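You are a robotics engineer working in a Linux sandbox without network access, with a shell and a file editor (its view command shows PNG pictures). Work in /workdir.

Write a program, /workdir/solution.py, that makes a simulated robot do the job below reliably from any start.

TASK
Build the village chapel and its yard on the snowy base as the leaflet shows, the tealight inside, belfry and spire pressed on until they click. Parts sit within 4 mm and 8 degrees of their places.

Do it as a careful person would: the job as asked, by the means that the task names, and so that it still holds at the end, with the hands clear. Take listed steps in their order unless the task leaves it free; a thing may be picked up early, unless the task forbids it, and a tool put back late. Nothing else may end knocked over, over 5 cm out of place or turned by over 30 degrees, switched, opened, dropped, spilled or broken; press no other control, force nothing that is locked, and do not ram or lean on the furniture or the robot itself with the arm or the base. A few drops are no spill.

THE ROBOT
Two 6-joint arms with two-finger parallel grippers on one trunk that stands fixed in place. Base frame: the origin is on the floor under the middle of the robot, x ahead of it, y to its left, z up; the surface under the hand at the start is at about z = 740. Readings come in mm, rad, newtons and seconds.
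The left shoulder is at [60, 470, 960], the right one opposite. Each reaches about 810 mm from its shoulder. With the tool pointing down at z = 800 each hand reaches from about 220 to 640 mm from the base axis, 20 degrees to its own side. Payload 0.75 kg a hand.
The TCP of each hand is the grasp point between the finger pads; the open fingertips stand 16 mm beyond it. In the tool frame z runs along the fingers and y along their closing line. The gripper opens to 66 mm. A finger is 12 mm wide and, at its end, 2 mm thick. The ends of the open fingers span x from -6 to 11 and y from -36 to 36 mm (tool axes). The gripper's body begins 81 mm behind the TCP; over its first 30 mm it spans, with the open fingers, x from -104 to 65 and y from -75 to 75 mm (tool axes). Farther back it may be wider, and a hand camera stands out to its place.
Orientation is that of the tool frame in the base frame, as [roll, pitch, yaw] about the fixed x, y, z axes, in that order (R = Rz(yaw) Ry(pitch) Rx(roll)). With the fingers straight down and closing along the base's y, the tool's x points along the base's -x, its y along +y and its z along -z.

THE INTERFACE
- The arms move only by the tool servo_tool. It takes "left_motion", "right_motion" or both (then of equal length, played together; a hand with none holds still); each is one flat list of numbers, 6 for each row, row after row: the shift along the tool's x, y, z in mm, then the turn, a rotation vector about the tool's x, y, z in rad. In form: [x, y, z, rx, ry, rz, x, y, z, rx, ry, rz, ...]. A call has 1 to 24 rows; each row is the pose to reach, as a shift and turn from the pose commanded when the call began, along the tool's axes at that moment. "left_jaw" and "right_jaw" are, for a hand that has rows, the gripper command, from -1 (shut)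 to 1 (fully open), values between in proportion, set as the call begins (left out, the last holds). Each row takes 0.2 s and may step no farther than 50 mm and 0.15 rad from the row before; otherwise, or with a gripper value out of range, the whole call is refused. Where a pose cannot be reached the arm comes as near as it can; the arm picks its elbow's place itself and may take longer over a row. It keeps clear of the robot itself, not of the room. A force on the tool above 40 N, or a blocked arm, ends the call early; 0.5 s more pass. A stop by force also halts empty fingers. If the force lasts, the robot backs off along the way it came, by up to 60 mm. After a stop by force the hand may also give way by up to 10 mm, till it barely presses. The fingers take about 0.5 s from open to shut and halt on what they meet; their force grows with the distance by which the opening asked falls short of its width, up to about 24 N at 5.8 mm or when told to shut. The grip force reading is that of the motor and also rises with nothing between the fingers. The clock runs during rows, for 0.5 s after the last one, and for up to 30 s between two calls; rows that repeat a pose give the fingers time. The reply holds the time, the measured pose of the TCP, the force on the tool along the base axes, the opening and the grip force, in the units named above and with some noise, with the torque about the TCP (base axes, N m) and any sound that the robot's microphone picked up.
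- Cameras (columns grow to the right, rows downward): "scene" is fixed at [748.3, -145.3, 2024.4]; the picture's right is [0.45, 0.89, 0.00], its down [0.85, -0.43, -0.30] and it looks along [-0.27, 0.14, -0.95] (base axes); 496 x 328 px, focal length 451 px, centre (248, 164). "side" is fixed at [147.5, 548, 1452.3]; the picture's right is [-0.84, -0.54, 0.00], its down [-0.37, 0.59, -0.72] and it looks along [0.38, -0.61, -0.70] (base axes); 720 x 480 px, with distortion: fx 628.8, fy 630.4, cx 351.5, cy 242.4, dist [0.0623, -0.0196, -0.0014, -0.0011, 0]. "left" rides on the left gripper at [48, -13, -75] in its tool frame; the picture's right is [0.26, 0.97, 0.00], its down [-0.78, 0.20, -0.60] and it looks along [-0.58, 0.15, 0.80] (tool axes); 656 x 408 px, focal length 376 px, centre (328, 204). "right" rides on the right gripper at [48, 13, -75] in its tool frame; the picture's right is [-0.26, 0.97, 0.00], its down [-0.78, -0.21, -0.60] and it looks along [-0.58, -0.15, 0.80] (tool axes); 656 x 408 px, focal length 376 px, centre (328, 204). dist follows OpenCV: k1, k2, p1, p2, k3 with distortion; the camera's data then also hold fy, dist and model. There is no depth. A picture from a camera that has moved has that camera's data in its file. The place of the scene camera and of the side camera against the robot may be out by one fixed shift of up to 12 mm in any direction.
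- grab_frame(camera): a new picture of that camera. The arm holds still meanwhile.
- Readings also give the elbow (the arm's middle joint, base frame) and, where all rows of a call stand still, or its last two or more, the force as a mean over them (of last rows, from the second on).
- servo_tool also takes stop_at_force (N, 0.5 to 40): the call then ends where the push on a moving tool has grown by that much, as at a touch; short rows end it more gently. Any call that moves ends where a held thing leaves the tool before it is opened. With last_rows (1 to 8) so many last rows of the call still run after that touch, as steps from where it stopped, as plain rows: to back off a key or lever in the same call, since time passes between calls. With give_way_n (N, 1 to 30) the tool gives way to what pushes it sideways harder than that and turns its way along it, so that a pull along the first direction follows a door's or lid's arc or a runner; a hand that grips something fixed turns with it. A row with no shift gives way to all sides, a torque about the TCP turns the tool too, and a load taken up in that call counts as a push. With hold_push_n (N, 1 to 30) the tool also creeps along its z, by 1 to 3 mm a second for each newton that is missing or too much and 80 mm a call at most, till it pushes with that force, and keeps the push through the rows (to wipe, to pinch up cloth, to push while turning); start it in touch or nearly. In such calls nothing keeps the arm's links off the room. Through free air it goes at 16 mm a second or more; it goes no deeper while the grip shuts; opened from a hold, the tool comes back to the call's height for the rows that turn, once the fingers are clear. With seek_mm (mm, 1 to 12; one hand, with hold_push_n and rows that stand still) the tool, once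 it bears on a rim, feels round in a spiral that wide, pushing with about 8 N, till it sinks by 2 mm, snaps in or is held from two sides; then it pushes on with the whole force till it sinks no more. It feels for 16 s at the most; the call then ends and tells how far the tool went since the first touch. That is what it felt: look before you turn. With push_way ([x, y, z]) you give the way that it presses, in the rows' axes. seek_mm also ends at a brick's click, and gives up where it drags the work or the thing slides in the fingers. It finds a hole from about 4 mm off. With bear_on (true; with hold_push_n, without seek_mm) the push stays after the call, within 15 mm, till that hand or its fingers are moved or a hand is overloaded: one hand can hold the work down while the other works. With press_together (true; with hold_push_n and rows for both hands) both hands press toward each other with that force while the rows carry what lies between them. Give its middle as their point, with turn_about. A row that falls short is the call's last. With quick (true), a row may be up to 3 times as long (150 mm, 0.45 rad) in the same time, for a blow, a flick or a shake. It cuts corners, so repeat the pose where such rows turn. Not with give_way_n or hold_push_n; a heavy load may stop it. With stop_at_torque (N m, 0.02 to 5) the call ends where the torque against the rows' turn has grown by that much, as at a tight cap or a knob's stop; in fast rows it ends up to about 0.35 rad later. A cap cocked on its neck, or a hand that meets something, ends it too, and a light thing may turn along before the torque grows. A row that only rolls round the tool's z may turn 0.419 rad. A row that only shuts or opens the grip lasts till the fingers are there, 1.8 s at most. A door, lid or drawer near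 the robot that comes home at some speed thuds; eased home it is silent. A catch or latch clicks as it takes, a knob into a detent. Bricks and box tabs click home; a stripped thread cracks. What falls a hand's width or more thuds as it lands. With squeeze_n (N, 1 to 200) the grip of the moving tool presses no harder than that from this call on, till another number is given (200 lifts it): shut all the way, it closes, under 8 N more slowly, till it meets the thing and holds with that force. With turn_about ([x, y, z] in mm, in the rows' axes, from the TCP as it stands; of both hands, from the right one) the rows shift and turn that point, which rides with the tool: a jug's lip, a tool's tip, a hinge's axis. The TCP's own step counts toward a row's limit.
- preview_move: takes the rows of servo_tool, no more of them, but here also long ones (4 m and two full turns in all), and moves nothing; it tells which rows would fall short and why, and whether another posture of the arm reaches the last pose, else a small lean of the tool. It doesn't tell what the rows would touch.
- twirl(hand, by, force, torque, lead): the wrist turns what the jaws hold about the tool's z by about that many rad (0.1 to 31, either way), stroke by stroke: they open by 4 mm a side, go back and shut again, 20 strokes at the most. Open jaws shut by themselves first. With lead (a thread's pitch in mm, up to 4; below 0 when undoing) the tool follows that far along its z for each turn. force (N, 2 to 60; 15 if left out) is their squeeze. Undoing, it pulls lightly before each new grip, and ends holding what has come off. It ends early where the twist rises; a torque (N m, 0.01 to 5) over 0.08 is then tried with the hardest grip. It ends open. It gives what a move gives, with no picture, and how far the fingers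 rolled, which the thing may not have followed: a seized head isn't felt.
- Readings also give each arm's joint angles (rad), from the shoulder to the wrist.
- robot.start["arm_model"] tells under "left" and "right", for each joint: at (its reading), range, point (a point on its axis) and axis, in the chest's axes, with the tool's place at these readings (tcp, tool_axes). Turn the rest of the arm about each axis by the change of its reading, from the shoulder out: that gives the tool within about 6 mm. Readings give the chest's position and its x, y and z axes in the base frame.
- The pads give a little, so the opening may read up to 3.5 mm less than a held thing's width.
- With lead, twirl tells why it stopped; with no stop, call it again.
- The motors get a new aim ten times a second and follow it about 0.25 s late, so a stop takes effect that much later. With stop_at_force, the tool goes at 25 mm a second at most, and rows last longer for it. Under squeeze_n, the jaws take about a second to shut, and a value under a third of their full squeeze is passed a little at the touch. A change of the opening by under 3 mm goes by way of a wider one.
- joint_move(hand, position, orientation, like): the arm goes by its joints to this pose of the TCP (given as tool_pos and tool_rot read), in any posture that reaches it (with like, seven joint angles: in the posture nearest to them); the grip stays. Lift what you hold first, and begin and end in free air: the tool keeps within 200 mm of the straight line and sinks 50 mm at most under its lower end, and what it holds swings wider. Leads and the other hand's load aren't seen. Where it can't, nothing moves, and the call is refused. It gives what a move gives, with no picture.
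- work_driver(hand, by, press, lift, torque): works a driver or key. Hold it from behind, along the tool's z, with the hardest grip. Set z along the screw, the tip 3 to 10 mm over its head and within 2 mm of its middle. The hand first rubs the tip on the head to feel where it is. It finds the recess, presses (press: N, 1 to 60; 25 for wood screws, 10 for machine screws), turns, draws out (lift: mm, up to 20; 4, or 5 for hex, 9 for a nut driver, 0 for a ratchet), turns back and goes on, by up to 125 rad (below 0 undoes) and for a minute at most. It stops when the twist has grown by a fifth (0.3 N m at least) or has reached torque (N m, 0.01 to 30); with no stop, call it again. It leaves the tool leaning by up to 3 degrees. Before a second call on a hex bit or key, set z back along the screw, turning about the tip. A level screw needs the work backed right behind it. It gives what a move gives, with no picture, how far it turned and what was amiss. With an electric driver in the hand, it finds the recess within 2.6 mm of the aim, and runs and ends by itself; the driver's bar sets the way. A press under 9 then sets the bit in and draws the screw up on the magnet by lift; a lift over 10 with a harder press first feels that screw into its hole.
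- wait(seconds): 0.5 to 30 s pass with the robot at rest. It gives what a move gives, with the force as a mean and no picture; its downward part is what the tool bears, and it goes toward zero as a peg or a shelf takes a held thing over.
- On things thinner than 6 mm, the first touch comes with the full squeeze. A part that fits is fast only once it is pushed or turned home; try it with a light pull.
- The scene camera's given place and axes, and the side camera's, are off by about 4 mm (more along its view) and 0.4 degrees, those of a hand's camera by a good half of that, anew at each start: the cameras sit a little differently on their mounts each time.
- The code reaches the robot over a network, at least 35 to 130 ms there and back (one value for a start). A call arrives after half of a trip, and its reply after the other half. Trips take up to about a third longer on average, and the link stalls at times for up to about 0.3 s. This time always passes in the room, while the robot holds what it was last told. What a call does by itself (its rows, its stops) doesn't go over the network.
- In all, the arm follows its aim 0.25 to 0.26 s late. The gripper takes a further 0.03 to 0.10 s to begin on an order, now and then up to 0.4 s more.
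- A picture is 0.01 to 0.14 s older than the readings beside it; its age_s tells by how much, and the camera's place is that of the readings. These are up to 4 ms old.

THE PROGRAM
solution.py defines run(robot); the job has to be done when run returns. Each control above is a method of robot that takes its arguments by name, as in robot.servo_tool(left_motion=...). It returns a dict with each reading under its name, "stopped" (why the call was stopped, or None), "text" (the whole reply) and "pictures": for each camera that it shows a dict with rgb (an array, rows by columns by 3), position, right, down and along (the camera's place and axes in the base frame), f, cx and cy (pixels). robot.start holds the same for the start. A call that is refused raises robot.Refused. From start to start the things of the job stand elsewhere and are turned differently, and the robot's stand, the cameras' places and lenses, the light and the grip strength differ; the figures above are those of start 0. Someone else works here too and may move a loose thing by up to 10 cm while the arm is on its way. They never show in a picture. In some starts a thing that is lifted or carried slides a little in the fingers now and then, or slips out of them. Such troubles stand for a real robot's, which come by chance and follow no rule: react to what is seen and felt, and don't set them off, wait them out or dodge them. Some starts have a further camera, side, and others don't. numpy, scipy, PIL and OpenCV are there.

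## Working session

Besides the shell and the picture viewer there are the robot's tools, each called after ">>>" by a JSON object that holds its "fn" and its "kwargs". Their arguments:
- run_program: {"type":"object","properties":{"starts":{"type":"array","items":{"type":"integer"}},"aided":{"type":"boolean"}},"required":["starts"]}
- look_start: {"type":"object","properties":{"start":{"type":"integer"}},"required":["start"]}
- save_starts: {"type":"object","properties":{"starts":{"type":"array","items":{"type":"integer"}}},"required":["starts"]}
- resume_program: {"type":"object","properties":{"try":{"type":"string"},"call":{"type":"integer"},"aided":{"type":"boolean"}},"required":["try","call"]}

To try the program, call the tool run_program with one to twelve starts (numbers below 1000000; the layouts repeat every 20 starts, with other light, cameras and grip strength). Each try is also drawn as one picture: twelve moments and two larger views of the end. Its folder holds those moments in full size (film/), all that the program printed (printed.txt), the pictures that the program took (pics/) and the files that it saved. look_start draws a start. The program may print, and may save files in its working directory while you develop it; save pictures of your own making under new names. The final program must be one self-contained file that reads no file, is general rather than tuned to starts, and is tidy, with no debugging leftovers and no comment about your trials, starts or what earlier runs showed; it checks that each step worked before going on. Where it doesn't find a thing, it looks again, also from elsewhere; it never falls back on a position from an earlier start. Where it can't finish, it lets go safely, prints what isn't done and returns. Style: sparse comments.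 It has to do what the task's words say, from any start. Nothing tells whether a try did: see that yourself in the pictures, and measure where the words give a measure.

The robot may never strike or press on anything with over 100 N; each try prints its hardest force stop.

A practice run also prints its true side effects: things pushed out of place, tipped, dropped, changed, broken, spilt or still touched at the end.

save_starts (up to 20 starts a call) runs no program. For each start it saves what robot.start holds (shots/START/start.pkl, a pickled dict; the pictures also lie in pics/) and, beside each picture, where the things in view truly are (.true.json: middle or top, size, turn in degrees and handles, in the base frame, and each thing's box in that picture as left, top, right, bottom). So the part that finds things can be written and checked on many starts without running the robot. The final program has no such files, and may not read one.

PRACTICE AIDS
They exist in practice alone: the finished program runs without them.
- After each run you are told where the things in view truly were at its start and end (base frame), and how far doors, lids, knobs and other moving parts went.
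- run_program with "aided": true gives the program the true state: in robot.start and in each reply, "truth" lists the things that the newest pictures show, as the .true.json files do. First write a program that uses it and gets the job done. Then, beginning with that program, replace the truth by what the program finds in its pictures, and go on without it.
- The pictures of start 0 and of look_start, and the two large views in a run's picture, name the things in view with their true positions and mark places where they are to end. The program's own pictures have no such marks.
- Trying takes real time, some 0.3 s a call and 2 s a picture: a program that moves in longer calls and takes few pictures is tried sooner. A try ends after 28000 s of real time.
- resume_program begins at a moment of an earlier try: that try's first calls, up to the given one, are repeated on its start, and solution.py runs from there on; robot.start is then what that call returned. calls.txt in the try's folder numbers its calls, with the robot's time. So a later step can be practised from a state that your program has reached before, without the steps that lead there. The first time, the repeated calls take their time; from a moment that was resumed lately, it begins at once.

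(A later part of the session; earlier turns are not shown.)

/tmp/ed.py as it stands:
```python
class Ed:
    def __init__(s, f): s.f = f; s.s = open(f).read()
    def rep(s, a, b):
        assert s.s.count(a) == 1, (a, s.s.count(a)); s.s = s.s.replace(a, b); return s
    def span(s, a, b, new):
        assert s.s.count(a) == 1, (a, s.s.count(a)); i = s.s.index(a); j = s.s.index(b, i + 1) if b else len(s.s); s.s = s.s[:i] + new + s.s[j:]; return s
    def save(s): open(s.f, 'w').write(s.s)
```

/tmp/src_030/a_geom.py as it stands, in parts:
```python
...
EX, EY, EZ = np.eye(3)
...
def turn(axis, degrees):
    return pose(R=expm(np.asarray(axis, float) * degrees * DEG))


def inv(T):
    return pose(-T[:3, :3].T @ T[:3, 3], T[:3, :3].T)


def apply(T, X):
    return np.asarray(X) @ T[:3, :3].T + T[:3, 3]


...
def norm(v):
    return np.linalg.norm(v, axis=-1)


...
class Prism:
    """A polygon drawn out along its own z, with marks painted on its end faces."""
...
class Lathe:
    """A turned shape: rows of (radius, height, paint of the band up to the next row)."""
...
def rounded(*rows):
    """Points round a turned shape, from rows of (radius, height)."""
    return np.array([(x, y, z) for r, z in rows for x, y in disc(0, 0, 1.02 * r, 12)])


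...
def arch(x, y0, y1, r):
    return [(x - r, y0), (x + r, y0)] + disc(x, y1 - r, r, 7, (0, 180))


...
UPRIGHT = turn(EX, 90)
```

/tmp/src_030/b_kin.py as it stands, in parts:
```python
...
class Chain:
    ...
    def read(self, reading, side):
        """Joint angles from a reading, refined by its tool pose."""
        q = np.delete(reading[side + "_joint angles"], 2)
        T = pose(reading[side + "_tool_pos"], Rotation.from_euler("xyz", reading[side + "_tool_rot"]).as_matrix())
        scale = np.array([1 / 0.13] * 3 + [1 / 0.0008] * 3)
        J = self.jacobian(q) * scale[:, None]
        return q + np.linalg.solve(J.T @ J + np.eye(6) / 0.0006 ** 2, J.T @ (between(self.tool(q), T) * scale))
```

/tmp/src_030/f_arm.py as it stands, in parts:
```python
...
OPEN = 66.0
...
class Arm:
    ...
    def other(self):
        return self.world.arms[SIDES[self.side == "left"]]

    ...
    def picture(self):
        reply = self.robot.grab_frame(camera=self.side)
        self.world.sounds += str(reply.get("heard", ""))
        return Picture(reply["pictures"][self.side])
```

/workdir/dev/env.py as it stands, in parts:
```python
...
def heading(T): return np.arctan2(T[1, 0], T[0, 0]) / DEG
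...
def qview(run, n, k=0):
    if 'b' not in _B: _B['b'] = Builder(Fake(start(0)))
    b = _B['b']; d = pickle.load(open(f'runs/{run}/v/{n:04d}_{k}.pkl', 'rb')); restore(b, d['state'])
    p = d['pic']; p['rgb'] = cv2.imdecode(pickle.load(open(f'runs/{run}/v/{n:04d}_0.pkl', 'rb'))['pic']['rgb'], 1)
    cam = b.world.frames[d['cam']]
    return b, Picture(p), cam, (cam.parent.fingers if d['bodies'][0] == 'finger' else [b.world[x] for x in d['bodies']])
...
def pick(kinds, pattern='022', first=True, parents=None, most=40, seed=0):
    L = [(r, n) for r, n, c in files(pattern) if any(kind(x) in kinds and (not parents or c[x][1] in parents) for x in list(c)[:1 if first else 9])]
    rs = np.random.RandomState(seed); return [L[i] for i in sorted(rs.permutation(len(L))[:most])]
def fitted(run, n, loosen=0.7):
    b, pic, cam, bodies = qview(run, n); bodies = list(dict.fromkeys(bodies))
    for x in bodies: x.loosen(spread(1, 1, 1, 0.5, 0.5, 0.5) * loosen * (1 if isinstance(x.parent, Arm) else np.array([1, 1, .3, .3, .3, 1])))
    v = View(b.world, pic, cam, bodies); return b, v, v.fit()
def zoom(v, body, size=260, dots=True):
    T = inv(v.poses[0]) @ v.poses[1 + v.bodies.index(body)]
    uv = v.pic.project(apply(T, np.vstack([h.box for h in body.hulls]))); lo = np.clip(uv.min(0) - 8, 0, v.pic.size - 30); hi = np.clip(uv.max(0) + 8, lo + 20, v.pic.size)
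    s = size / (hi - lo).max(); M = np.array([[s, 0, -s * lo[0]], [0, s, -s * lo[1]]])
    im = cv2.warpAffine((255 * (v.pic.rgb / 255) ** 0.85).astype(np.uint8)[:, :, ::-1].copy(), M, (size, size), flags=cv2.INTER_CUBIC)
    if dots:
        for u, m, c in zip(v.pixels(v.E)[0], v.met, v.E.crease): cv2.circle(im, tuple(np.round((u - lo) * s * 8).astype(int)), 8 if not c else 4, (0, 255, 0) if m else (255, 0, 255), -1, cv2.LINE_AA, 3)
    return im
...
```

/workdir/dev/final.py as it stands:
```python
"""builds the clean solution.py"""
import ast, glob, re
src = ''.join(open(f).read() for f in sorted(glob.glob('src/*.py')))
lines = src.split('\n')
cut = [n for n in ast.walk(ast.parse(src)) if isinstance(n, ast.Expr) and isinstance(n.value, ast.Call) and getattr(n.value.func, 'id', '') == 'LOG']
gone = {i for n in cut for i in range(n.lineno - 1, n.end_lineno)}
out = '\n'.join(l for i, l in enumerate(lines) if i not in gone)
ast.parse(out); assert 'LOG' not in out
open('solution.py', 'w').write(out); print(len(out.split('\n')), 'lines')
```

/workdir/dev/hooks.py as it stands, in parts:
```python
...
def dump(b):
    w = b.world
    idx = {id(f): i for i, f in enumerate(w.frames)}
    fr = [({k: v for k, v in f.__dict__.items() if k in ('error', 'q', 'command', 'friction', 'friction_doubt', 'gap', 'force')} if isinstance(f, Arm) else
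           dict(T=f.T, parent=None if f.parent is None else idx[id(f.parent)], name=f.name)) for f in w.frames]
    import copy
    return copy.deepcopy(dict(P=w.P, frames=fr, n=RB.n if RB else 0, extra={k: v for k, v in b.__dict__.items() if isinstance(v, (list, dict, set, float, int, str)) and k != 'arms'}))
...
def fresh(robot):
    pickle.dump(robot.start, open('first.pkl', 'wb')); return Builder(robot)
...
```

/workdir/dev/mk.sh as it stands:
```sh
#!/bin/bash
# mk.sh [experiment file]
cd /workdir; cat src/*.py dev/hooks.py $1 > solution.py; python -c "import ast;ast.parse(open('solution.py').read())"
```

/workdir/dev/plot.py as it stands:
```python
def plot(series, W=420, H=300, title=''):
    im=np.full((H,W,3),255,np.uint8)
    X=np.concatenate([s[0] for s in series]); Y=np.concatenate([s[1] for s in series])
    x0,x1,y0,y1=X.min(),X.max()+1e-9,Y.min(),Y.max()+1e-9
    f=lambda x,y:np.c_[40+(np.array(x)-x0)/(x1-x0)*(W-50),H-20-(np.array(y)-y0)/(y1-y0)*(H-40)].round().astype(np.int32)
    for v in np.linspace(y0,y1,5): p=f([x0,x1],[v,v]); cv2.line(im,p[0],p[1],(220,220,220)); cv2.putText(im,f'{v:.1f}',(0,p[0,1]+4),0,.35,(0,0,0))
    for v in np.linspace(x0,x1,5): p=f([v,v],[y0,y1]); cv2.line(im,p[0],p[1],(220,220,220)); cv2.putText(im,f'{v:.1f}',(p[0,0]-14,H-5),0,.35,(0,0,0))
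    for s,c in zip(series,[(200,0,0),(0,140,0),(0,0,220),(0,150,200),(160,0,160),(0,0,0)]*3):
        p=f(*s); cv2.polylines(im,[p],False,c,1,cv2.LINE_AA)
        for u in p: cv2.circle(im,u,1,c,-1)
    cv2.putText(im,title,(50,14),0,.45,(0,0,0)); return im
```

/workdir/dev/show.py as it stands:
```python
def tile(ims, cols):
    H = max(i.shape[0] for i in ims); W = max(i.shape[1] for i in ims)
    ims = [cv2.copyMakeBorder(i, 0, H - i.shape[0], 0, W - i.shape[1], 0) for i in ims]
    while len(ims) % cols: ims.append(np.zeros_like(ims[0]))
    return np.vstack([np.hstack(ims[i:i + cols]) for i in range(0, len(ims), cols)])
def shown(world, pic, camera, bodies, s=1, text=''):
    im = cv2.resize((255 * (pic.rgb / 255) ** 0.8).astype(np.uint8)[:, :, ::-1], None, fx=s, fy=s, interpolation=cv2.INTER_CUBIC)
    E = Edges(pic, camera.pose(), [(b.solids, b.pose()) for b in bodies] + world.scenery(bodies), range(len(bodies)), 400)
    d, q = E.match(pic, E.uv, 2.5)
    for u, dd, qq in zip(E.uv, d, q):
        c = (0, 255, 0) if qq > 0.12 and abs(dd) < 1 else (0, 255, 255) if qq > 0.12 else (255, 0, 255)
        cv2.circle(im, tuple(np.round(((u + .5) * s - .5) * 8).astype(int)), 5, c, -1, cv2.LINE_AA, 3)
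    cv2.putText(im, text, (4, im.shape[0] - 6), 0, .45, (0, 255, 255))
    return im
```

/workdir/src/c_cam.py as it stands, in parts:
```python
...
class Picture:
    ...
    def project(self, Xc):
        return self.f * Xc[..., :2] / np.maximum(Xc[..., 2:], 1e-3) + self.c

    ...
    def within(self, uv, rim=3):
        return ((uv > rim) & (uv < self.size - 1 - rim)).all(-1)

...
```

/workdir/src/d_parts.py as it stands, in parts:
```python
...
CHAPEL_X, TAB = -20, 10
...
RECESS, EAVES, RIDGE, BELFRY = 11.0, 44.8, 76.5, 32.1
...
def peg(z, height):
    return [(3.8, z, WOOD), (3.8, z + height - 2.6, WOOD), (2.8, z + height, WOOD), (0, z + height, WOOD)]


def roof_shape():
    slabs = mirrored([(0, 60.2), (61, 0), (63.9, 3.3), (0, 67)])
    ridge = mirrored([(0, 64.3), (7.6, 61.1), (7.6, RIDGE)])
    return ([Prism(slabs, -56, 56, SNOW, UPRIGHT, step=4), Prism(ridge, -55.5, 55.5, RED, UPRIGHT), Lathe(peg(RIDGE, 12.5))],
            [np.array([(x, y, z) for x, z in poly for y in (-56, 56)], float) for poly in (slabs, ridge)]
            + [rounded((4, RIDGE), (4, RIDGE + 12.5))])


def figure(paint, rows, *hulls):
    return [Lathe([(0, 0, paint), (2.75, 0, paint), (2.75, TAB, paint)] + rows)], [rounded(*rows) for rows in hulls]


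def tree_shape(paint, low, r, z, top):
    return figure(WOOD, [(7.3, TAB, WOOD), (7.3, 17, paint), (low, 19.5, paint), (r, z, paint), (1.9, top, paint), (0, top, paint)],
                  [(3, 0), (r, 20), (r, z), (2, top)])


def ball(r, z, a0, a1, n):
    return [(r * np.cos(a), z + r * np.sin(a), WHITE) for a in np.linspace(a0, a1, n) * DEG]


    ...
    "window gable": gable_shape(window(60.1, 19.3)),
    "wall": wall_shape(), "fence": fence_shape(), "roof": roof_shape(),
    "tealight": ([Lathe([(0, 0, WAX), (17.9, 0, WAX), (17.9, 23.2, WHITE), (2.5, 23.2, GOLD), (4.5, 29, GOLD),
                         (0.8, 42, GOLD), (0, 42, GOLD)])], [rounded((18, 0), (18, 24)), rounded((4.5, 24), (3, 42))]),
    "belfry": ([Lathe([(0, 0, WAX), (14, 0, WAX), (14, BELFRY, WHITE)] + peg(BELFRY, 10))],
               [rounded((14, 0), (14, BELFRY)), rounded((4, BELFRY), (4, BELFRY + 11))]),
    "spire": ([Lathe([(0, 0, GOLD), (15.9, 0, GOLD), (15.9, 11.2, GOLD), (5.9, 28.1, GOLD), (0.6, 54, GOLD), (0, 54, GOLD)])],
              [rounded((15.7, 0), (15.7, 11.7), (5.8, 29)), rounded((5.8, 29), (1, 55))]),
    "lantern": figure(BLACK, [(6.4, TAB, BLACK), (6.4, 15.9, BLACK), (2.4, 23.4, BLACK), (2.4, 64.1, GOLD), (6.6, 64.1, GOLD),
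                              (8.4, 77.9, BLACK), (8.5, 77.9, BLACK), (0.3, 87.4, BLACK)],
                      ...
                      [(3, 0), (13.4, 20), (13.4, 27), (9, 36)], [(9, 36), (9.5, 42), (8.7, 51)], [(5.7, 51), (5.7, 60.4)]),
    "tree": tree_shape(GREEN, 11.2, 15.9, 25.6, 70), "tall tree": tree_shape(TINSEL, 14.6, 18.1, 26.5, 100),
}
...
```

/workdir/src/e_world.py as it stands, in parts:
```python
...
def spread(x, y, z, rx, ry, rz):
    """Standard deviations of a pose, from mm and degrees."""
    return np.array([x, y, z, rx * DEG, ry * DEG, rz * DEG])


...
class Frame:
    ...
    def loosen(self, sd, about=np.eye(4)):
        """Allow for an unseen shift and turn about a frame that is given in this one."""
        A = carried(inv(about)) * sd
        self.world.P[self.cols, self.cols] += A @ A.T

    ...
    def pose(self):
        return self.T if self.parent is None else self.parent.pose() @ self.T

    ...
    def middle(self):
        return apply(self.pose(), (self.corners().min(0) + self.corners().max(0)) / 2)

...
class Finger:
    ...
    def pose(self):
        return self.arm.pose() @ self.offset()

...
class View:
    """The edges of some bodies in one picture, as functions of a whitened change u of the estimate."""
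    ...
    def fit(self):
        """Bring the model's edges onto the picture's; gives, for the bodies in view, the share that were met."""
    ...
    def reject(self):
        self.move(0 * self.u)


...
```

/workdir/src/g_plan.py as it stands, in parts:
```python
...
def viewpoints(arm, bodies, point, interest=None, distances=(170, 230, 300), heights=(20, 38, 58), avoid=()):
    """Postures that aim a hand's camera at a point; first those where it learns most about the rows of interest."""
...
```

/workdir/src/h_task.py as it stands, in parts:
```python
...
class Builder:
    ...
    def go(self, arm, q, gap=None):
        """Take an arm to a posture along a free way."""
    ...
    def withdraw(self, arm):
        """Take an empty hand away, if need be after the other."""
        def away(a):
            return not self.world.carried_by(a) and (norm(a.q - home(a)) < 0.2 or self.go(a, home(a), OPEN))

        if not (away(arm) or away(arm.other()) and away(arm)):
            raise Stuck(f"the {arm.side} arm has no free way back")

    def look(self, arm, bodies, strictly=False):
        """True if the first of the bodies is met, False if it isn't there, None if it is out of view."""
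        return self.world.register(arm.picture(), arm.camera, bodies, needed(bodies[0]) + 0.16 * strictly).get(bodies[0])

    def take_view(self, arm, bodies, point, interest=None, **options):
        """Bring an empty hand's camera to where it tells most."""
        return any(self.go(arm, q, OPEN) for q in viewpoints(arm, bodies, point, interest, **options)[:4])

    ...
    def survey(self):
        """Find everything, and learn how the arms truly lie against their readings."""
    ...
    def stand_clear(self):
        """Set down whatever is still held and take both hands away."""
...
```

View /workdir/view/g1.png

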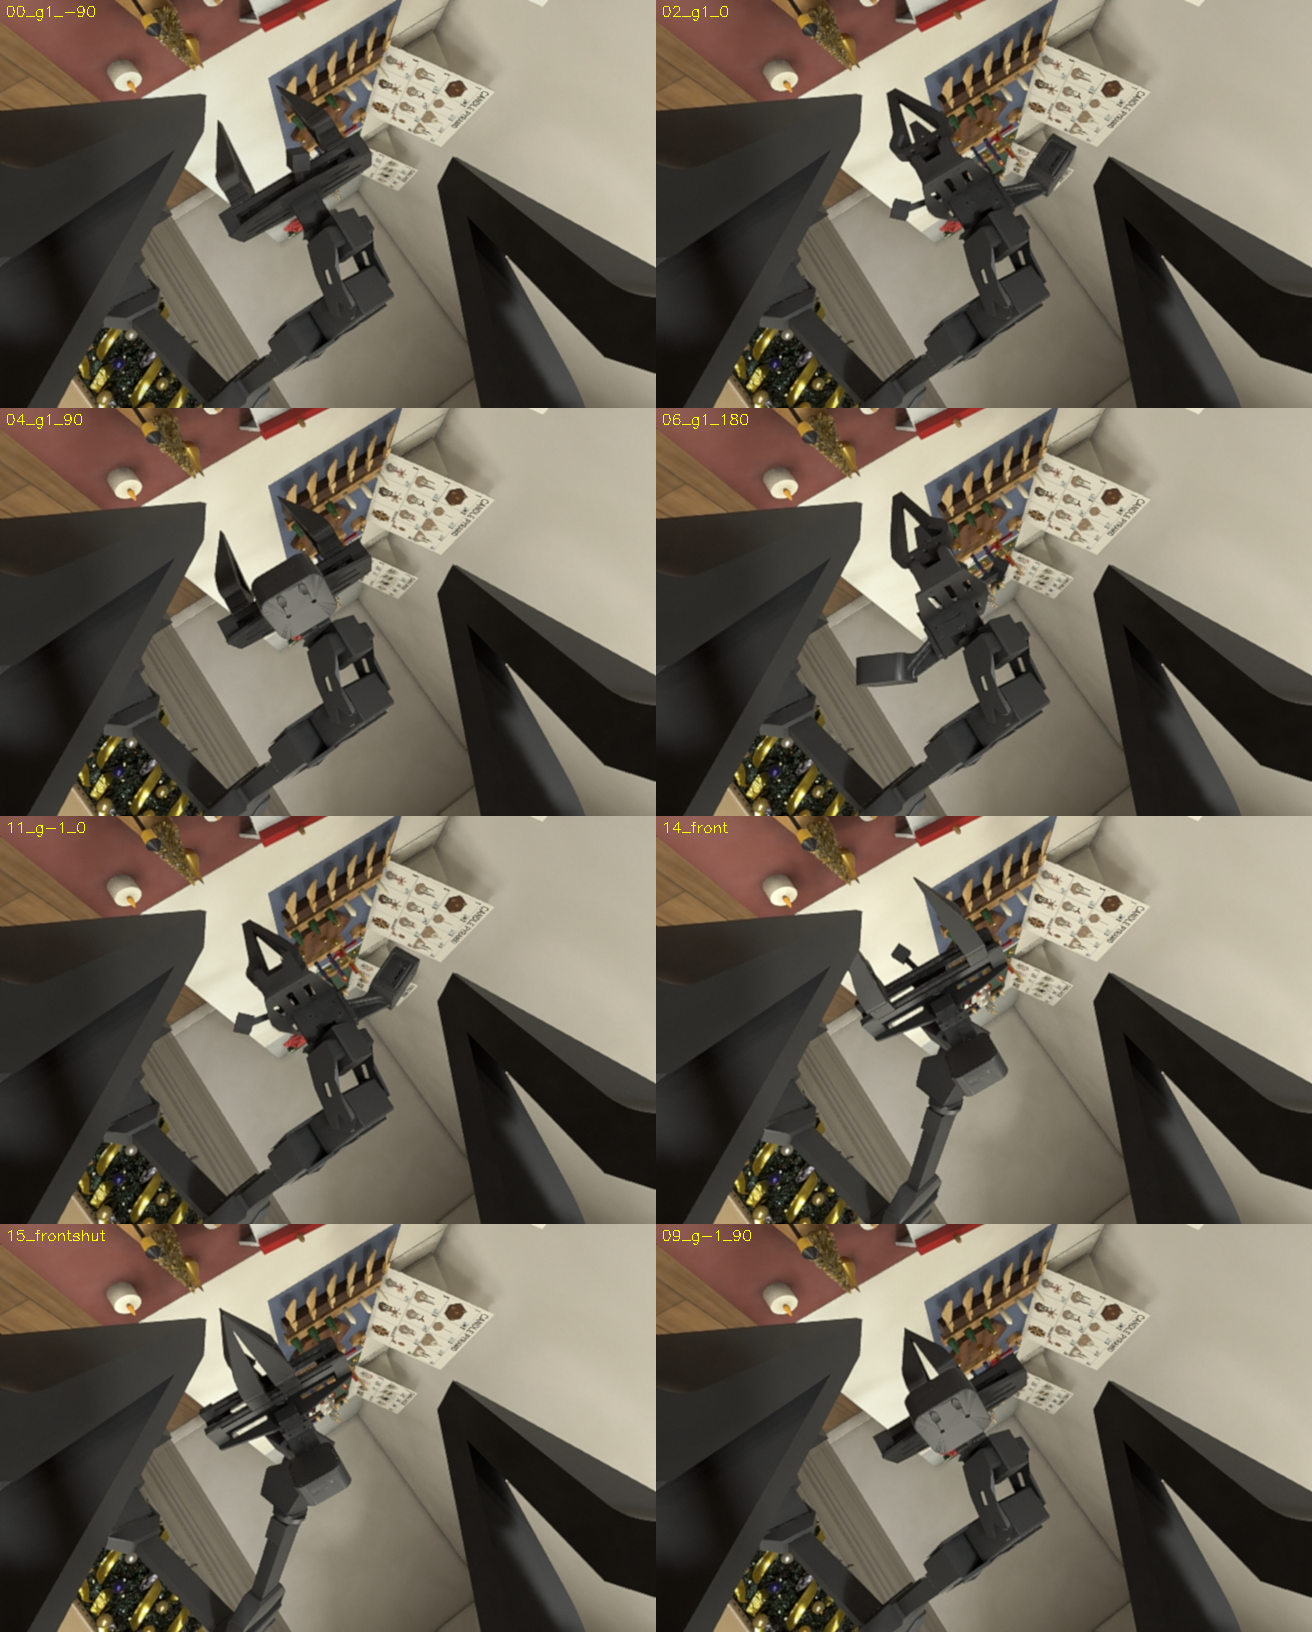

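```bash
cd /workdir && ls pics | head; cat > dev/xl.py <<'EOF'
def dev(robot):
    b = fresh(robot); b.survey(); L = b.world['leaflet']; M = L.pose() @ turn(EX, 60)
    k = 0
    for x, y in ((-110, 90), (100, 90), (-110, 200), (100, 200)):
        arm = b.left if x < 0 else b.right; b.withdraw(arm.other()); P = apply(M, (x, y, 0))
        qs = viewpoints(arm, [], P, distances=(180, 215), heights=(30, 45, 55))
        qs.sort(key=lambda q: (arm.pose(q) @ arm.camera.T)[:3, 2] @ M[:3, 2])
        if any(b.go(arm, q, OPEN) for q in qs[:4]):
            pic = arm.picture(); pickle.dump((pic.data, arm.camera.pose(), M), open(f'leaf{k}.pkl', 'wb')); k += 1
    b.withdraw(b.left); arm = b.right; tried = []
    for i in range(3):
        if b.take_view(arm, [], b.world['belfry'].middle(), distances=(150,), heights=(35, 45), avoid=tried):
            tried.append(arm.q); b.look(arm, [b.world['belfry']])
    b.stand_clear()
EOF
dev/mk.sh dev/xl.py
```

```text
(no output)
```

>>> {"fn": "run_program", "kwargs": {"starts": [64]}}

```text
start 64: the program ran to its end; ended at 99 s after 44 calls; force stops 0; side effects: none; picture: runs/032_start64/film.png
truly, at the start (base frame, mm): snowy base middle [490.0, -18.0, 750.0], turned -84.0 degrees; battery tealight middle [368.0, -278.0, 761.0], turned -90.0 degrees; door gable middle [583.0, 211.0, 804.0], turned -86.0 degrees; window gable middle [621.0, 213.0, 804.0], turned -86.0 degrees; chapel wall middle [505.0, 206.0, 778.0], turned -86.0 degrees; chapel wall middle [544.0, 208.0, 778.0], turned -86.0 degrees; snowy roof middle [573.0, -248.0, 784.0], turned -90.0 degrees; picket fence middle [349.0, 196.0, 766.0], turned -86.0 degrees; picket fence middle [388.0, 198.0, 766.0], turned -86.0 degrees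; picket fence middle [427.0, 201.0, 766.0], turned -86.0 degrees; picket fence middle [466.0, 203.0, 766.0], turned -86.0 degrees; snowman middle [316.0, 71.0, 776.0], turned -84.0 degrees; brush tree middle [322.0, 11.0, 781.0], turned -84.0 degrees; brush tree middle [328.0, -49.0, 781.0], turned -84.0 degrees; street lantern middle [334.0, -108.0, 790.0], turned -84.0 degrees; tall brush tree middle [340.0, -168.0, 796.0], turned -84.0 degrees
truly, at the end (base frame, mm): snowy base middle [490.0, -18.0, 750.0], turned -84.0 degrees; battery tealight middle [368.0, -278.0, 761.0], turned -90.0 degrees; door gable middle [583.0, 211.0, 804.0], turned -86.0 degrees; window gable middle [621.0, 213.0, 804.0], turned -86.0 degrees; chapel wall middle [505.0, 206.0, 778.0], turned -86.0 degrees; chapel wall middle [544.0, 208.0, 778.0], turned -86.0 degrees; snowy roof middle [573.0, -248.0, 784.0], turned -90.0 degrees; picket fence middle [349.0, 196.0, 766.0], turned -86.0 degrees; picket fence middle [388.0, 198.0, 766.0], turned -86.0 degrees; picket fence middle [427.0, 201.0, 766.0], turned -86.0 degrees; picket fence middle [466.0, 203.0, 766.0], turned -86.0 degrees; snowman middle [316.0, 71.0, 776.0], turned -84.0 degrees; brush tree middle [322.0, 11.0, 781.0], turned -84.0 degrees; brush tree middle [328.0, -49.0, 781.0], turned -84.0 degrees; street lantern middle [334.0, -108.0, 790.0], turned -84.0 degrees; tall brush tree middle [340.0, -168.0, 796.0], turned -84.0 degrees
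```

```bash
cd /workdir && python dev/final.py && python - <<'EOF'
exec(open('dev/env.py').read())
s=4; xs,ys=np.arange(-210,210,1/s),np.arange(300,0,-1/s); G=np.stack([*np.meshgrid(xs,ys),0*np.meshgrid(xs,ys)[0]],-1)
out=np.zeros(G.shape,np.uint8); best=np.zeros(G.shape[:2])
for f in sorted(glob.glob('runs/032_start64/leaf*.pkl')):
    d,T,M=pickle.load(open(f,'rb')); pic=Picture(d); X=apply(inv(T)@M,G); uv=pic.project(X).astype(np.float32)
    im=cv2.remap(pic.rgb,uv[...,0],uv[...,1],cv2.INTER_CUBIC); ok=pic.within(uv)&(cv2.GaussianBlur(im.mean(-1),(0,0),40)>90)
    w=ok/X[...,2]; k=w>best; out[k]=np.clip(im[k],0,255)[:,::-1]; best[k]=w[k]
cv2.imwrite('view/m.png',out)
EOF
ls runs/032_start64/leaf* runs/032_start64/v | tail -12
```

```text
1951 lines
0025_0.jpg
0025_0.pkl
0025_1.jpg
0025_1.pkl
0025_2.jpg
0025_2.pkl
0039_0.jpg
0039_0.pkl
0041_0.jpg
0041_0.pkl
0043_0.jpg
0043_0.pkl
```

View /workdir/view/m.png

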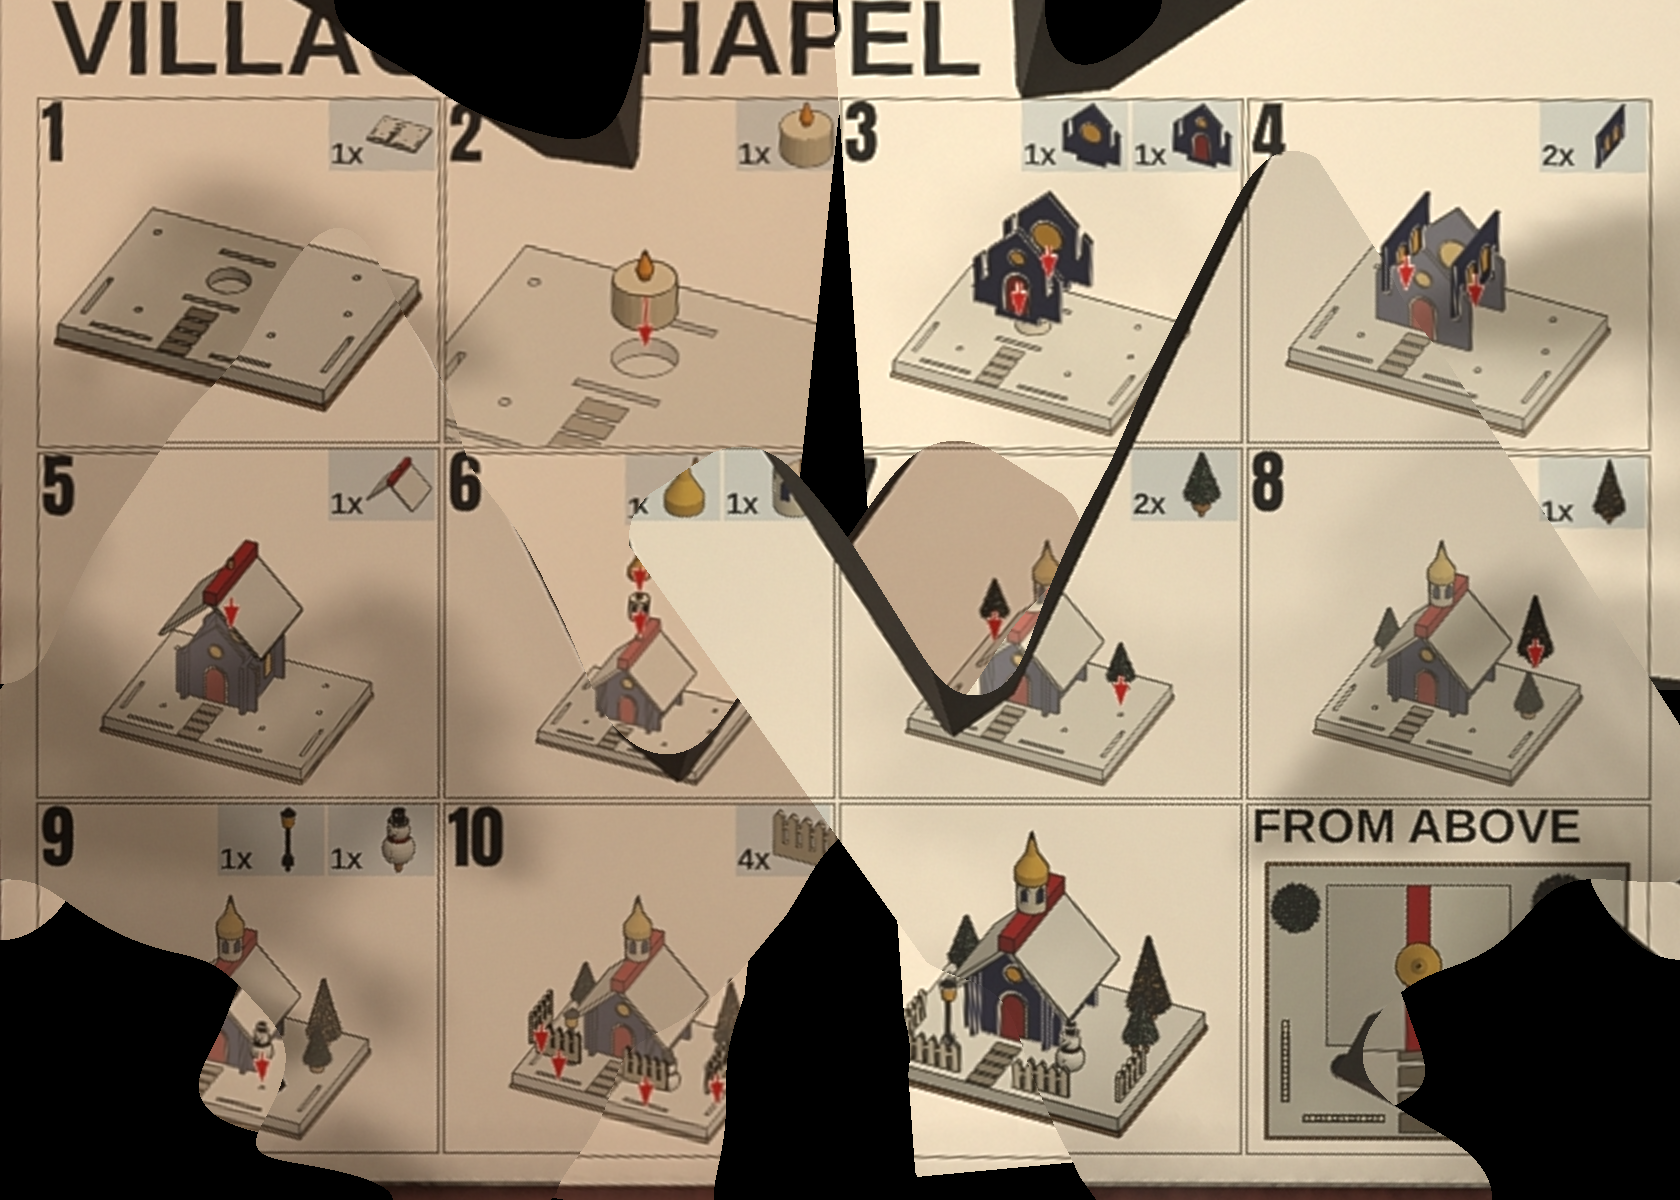

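```bash
cd /workdir && python - <<'EOF'
exec(open('dev/env.py').read())
ims=[]
for n in (39,41,43):
    b,v,sh=fitted('032_start64',n); ims.append(zoom(v,b.world['belfry'],380,False))
d,T,M=pickle.load(open('runs/032_start64/leaf1.pkl','rb')); pic=Picture(d)
s=8; xs,ys=np.arange(25,72.5,1/s),np.arange(97.5,50,-1/s); G=np.stack([*np.meshgrid(xs,ys),0*np.meshgrid(xs,ys)[0]],-1)
uv=pic.project(apply(inv(T)@M,G)).astype(np.float32); ims.append(np.clip(cv2.remap(pic.rgb,uv[...,0],uv[...,1],cv2.INTER_CUBIC),0,255).astype(np.uint8)[:,:,::-1])
cv2.imwrite('view/m.png',np.hstack(ims))
EOF
```

```text
(no output)
```

View /workdir/view/m.png

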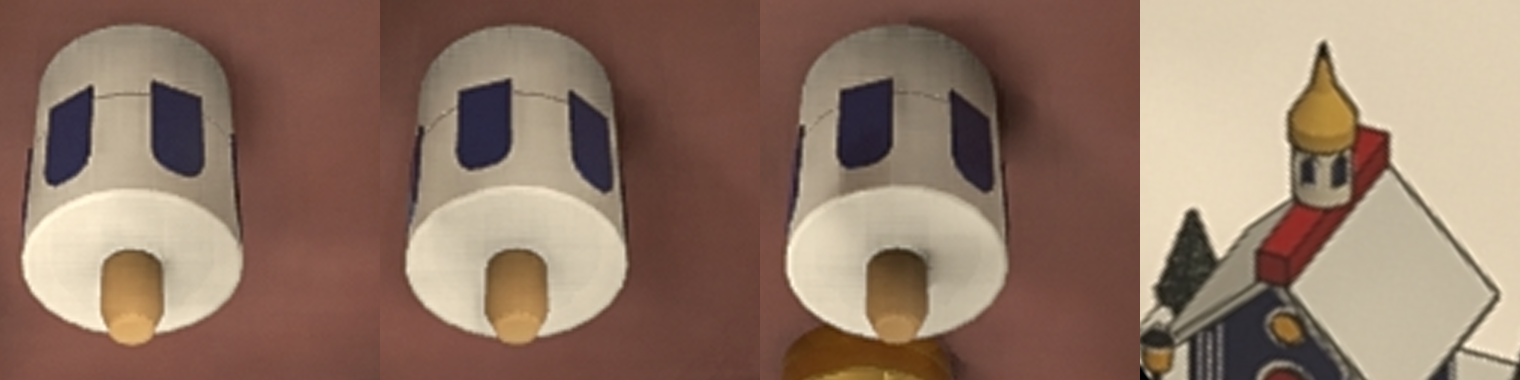

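```bash
cd /workdir && python - <<'EOF'
exec(open('dev/ed.py').read())
e=Ed('src/d_parts.py')
e.span('''def figure(''','''def tree_shape''','''def belfry_shape():
    windows = [Prism(arch(0, 11, 26, 3.3), 13.4, 14.3, BLUE, turn(EZ, a) @ UPRIGHT) for a in range(0, 360, 60)]
    return ([Lathe([(0, 0, WAX), (14, 0, WAX), (14, BELFRY, WHITE)] + peg(BELFRY, 10))] + windows,
            [rounded((14, 0), (14, BELFRY)), rounded((4, BELFRY), (4, BELFRY + 11))])


def figure(stem, paint, rows, *hulls):
    return [Lathe([(0, 0, stem), (2.75, 0, stem), (2.75, TAB, paint)] + rows)], [rounded(*rows) for rows in hulls]


''')
e.span('''    return figure(WOOD, [(7.3''','''def ball''','''    rows = [(7.3, TAB, WOOD), (7.3, 17, paint), (low, 19.5, paint), (r, z, paint), (1.9, top, paint), (0, top, paint)]
    return figure(WOOD, WOOD, rows, [(3, 0), (r, 20), (r, z), (2, top)])


''')
e.span('''    "belfry": ([Lathe''','''    "spire": ([Lathe''','')
e.rep('"roof": roof_shape(),','"roof": roof_shape(), "belfry": belfry_shape(),')
e.span('''    "lantern": figure(''','''    "tree": tree_shape''','''    "lantern": figure(BLACK, BLACK, [(6.4, TAB, BLACK), (6.4, 15.9, BLACK), (2.4, 23.4, BLACK), (2.4, 64.1, GOLD),
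                                     (6.6, 64.1, GOLD), (8.4, 77.9, BLACK), (8.5, 77.9, BLACK), (0.3, 87.4, BLACK)],
                      [(3, 0), (6.4, 10), (6.4, 16), (3, 64)], [(6.6, 64), (8.5, 78), (1, 87.4)]),
    "snowman": figure(WOOD, WHITE, ball(13.4, 23.6, -66, 52, 8)[:-1] + [(8.9, 34.2, RED), (8.9, 37.2, RED)]
                      + ball(9.5, 42.3, -30, 40, 5)[:-1] + [(6.5, 49.4, BLACK), (8.7, 49.4, BLACK), (8.7, 50.6, BLACK),
                                                           (5.7, 50.6, BLACK), (5.7, 60.4, BLACK), (0, 60.4, BLACK)],
                      [(3, 0), (13.4, 20), (13.4, 27), (9, 36)], [(9, 36), (9.5, 42), (8.7, 51)], [(5.7, 51), (5.7, 60.4)]),
''')
e.save()
EOF
cat > dev/t13.py <<'EOF'
exec(open('dev/env.py').read())
LOG=lambda *a:None
V=pick(['belfry'],'029',parents=['table'],most=60); ims=[]
for run,n in V:
    b,pic,cam,bodies=qview(run,n); p=b.world['belfry']; T0=p.T; ms=[]; ys=[]
    p.loosen(spread(0,0,0,0,0,5))
    for a in (0,12,24,36,48):
        p.T=T0@turn(EZ,a); v=View(b.world,pic,cam,[p]); sh=v.fit()
        if not sh: break
        m=v.met[v.E.owner==0]; ms.append(m.sum()/(len(m)+5)); ys.append(heading(p.T)%60); v.reject()
    if not ms: continue
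    e=cam.pose()[:3,3]-p.T[:3,3]
    print(run[9:],n,f'd{norm(e):.0f} el{np.degrees(np.arcsin(e[2]/norm(e))):.0f}',np.array(ms),round(ys[np.argmax(ms)],1))
    p.T=T0@turn(EZ,12*np.argmax(ms)); v=View(b.world,pic,cam,[p]); v.fit(); ims.append(zoom(v,p,220))
cv2.imwrite('view/m.png',tile(ims[:18],6))
EOF
python dev/t13.py
```

```text
29 270 d189 el61 [0.88 0.89 0.9  0.81 0.82] 12.7
29 273 d135 el56 [0.8  0.83 0.82 0.71 0.72] 12.4
29 277 d106 el46 [0.83 0.85 0.8  0.74 0.69] 11.4
56 250 d189 el62 [0.93 0.89 0.79 0.8  0.9 ] 1.6
56 252 d149 el85 [0.88 0.89 0.88 0.88 0.89] 11.8
56 256 d116 el83 [0.9  0.88 0.93 0.93 0.9 ] 34.5
61 326 d189 el62 [0.91 0.75 0.71 0.92 0.91] 49.7
61 329 d137 el50 [0.72 0.64 0.65 0.65 0.71] 51.5
61 333 d110 el38 [0.78 0.72 0.72 0.7  0.77] 51.8
62 265 d249 el61 [0.9  0.75 0.78 0.88 0.92] 45.6
62 267 d134 el55 [0.72 0.73 0.73 0.8  0.82] 46.2
62 272 d108 el44 [0.76 0.67 0.66 0.77 0.74] 45.7
63 266 d184 el62 [0.93 0.77 0.78 0.78 0.93] 54.5
63 269 d132 el50 [0.73 0.66 0.68 0.72 0.76] 48.4
63 274 d105 el36 [0.72 0.66 0.68 0.7  0.72] 54.1
64 245 d189 el62 [0.79 0.81 0.93 0.91 0.78] 26.4
64 247 d130 el52 [0.72 0.67 0.84 0.72 0.73] 26.6
64 251 d103 el41 [0.74 0.68 0.78 0.79 0.68] 27.9
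67 304 d247 el60 [0.87 0.88 0.8  0.71 0.76] 9.8
67 307 d129 el50 [0.72 0.73 0.73 0.73 0.73] 47.8
67 311 d102 el36 [0.7  0.83 0.76 0.76 0.76] 11.2
68 267 d188 el61 [0.88 0.88 0.78 0.78 0.89] 57.7
68 270 d145 el53 [0.88 0.88 0.77 0.73 0.89] 57.9
68 274 d113 el43 [0.83 0.85 0.81 0.75 0.84] 58.6
```

View /workdir/view/m.png

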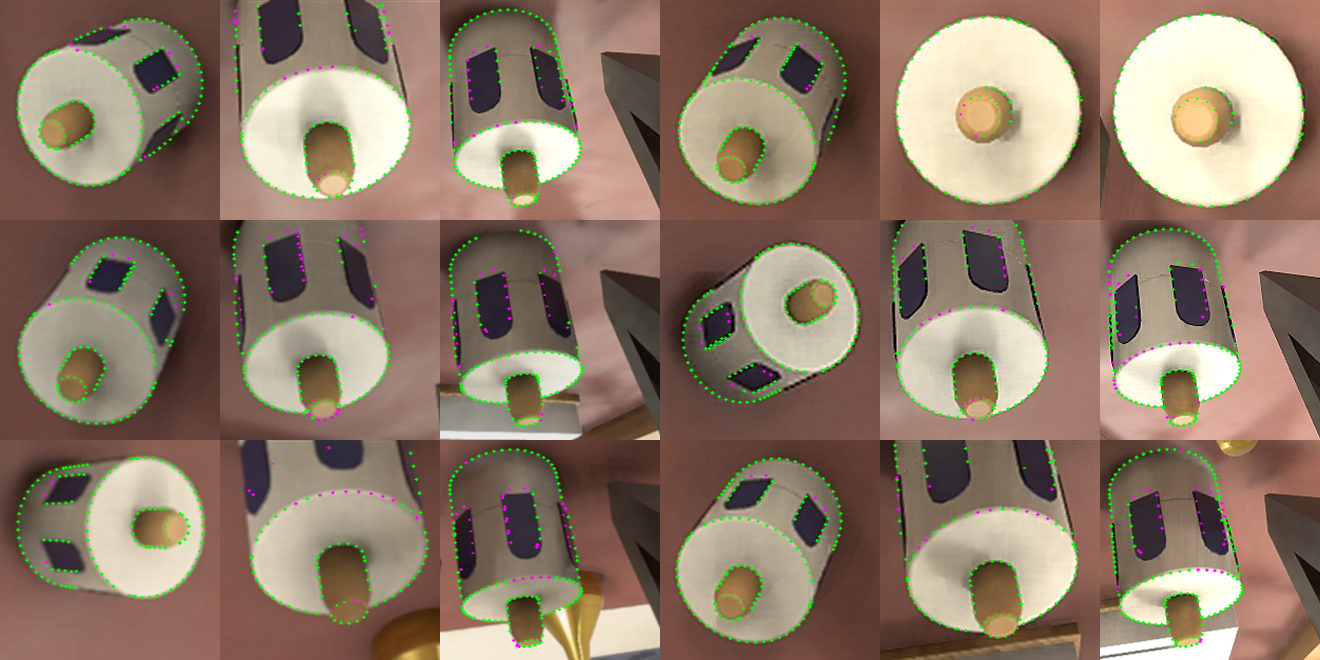

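```bash
cd /workdir && ls && wc -l src/*.py && cat dev/mk.sh && cat dev/final.py && cat dev/x0.py
```

```text
dev
pics
runs
shots
solution.py
src
start0
view
  267 src/a_geom.py
   64 src/b_kin.py
  193 src/c_cam.py
  147 src/d_parts.py
  295 src/e_world.py
  197 src/f_arm.py
  213 src/g_plan.py
  591 src/h_task.py
 1967 total
#!/bin/bash
# mk.sh [experiment file]
cd /workdir; cat src/*.py dev/hooks.py $1 > solution.py; python -c "import ast;ast.parse(open('solution.py').read())"
"""builds the clean solution.py"""
import ast, glob, re
src = ''.join(open(f).read() for f in sorted(glob.glob('src/*.py')))
lines = src.split('\n')
cut = [n for n in ast.walk(ast.parse(src)) if isinstance(n, ast.Expr) and isinstance(n.value, ast.Call) and getattr(n.value.func, 'id', '') == 'LOG']
gone = {i for n in cut for i in range(n.lineno - 1, n.end_lineno)}
out = '\n'.join(l for i, l in enumerate(lines) if i not in gone)
ast.parse(out); assert 'LOG' not in out
open('solution.py', 'w').write(out); print(len(out.split('\n')), 'lines')
_carry, _draw, _survey = Builder.carry, Builder.draw_base, Builder.survey
def carry(s, part):
    try: seat = _carry(s, part)
    except Stuck as e: LOG('STUCK', e); raise
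    save(s, part.name.replace(' ', '_')); return seat
def draw_base(s): _draw(s); save(s, 'drawn')
def survey(s): pickle.dump(s.robot.start, open('first.pkl', 'wb')); _survey(s); save(s, 'found')
Builder.carry, Builder.draw_base, Builder.survey = carry, draw_base, survey
```

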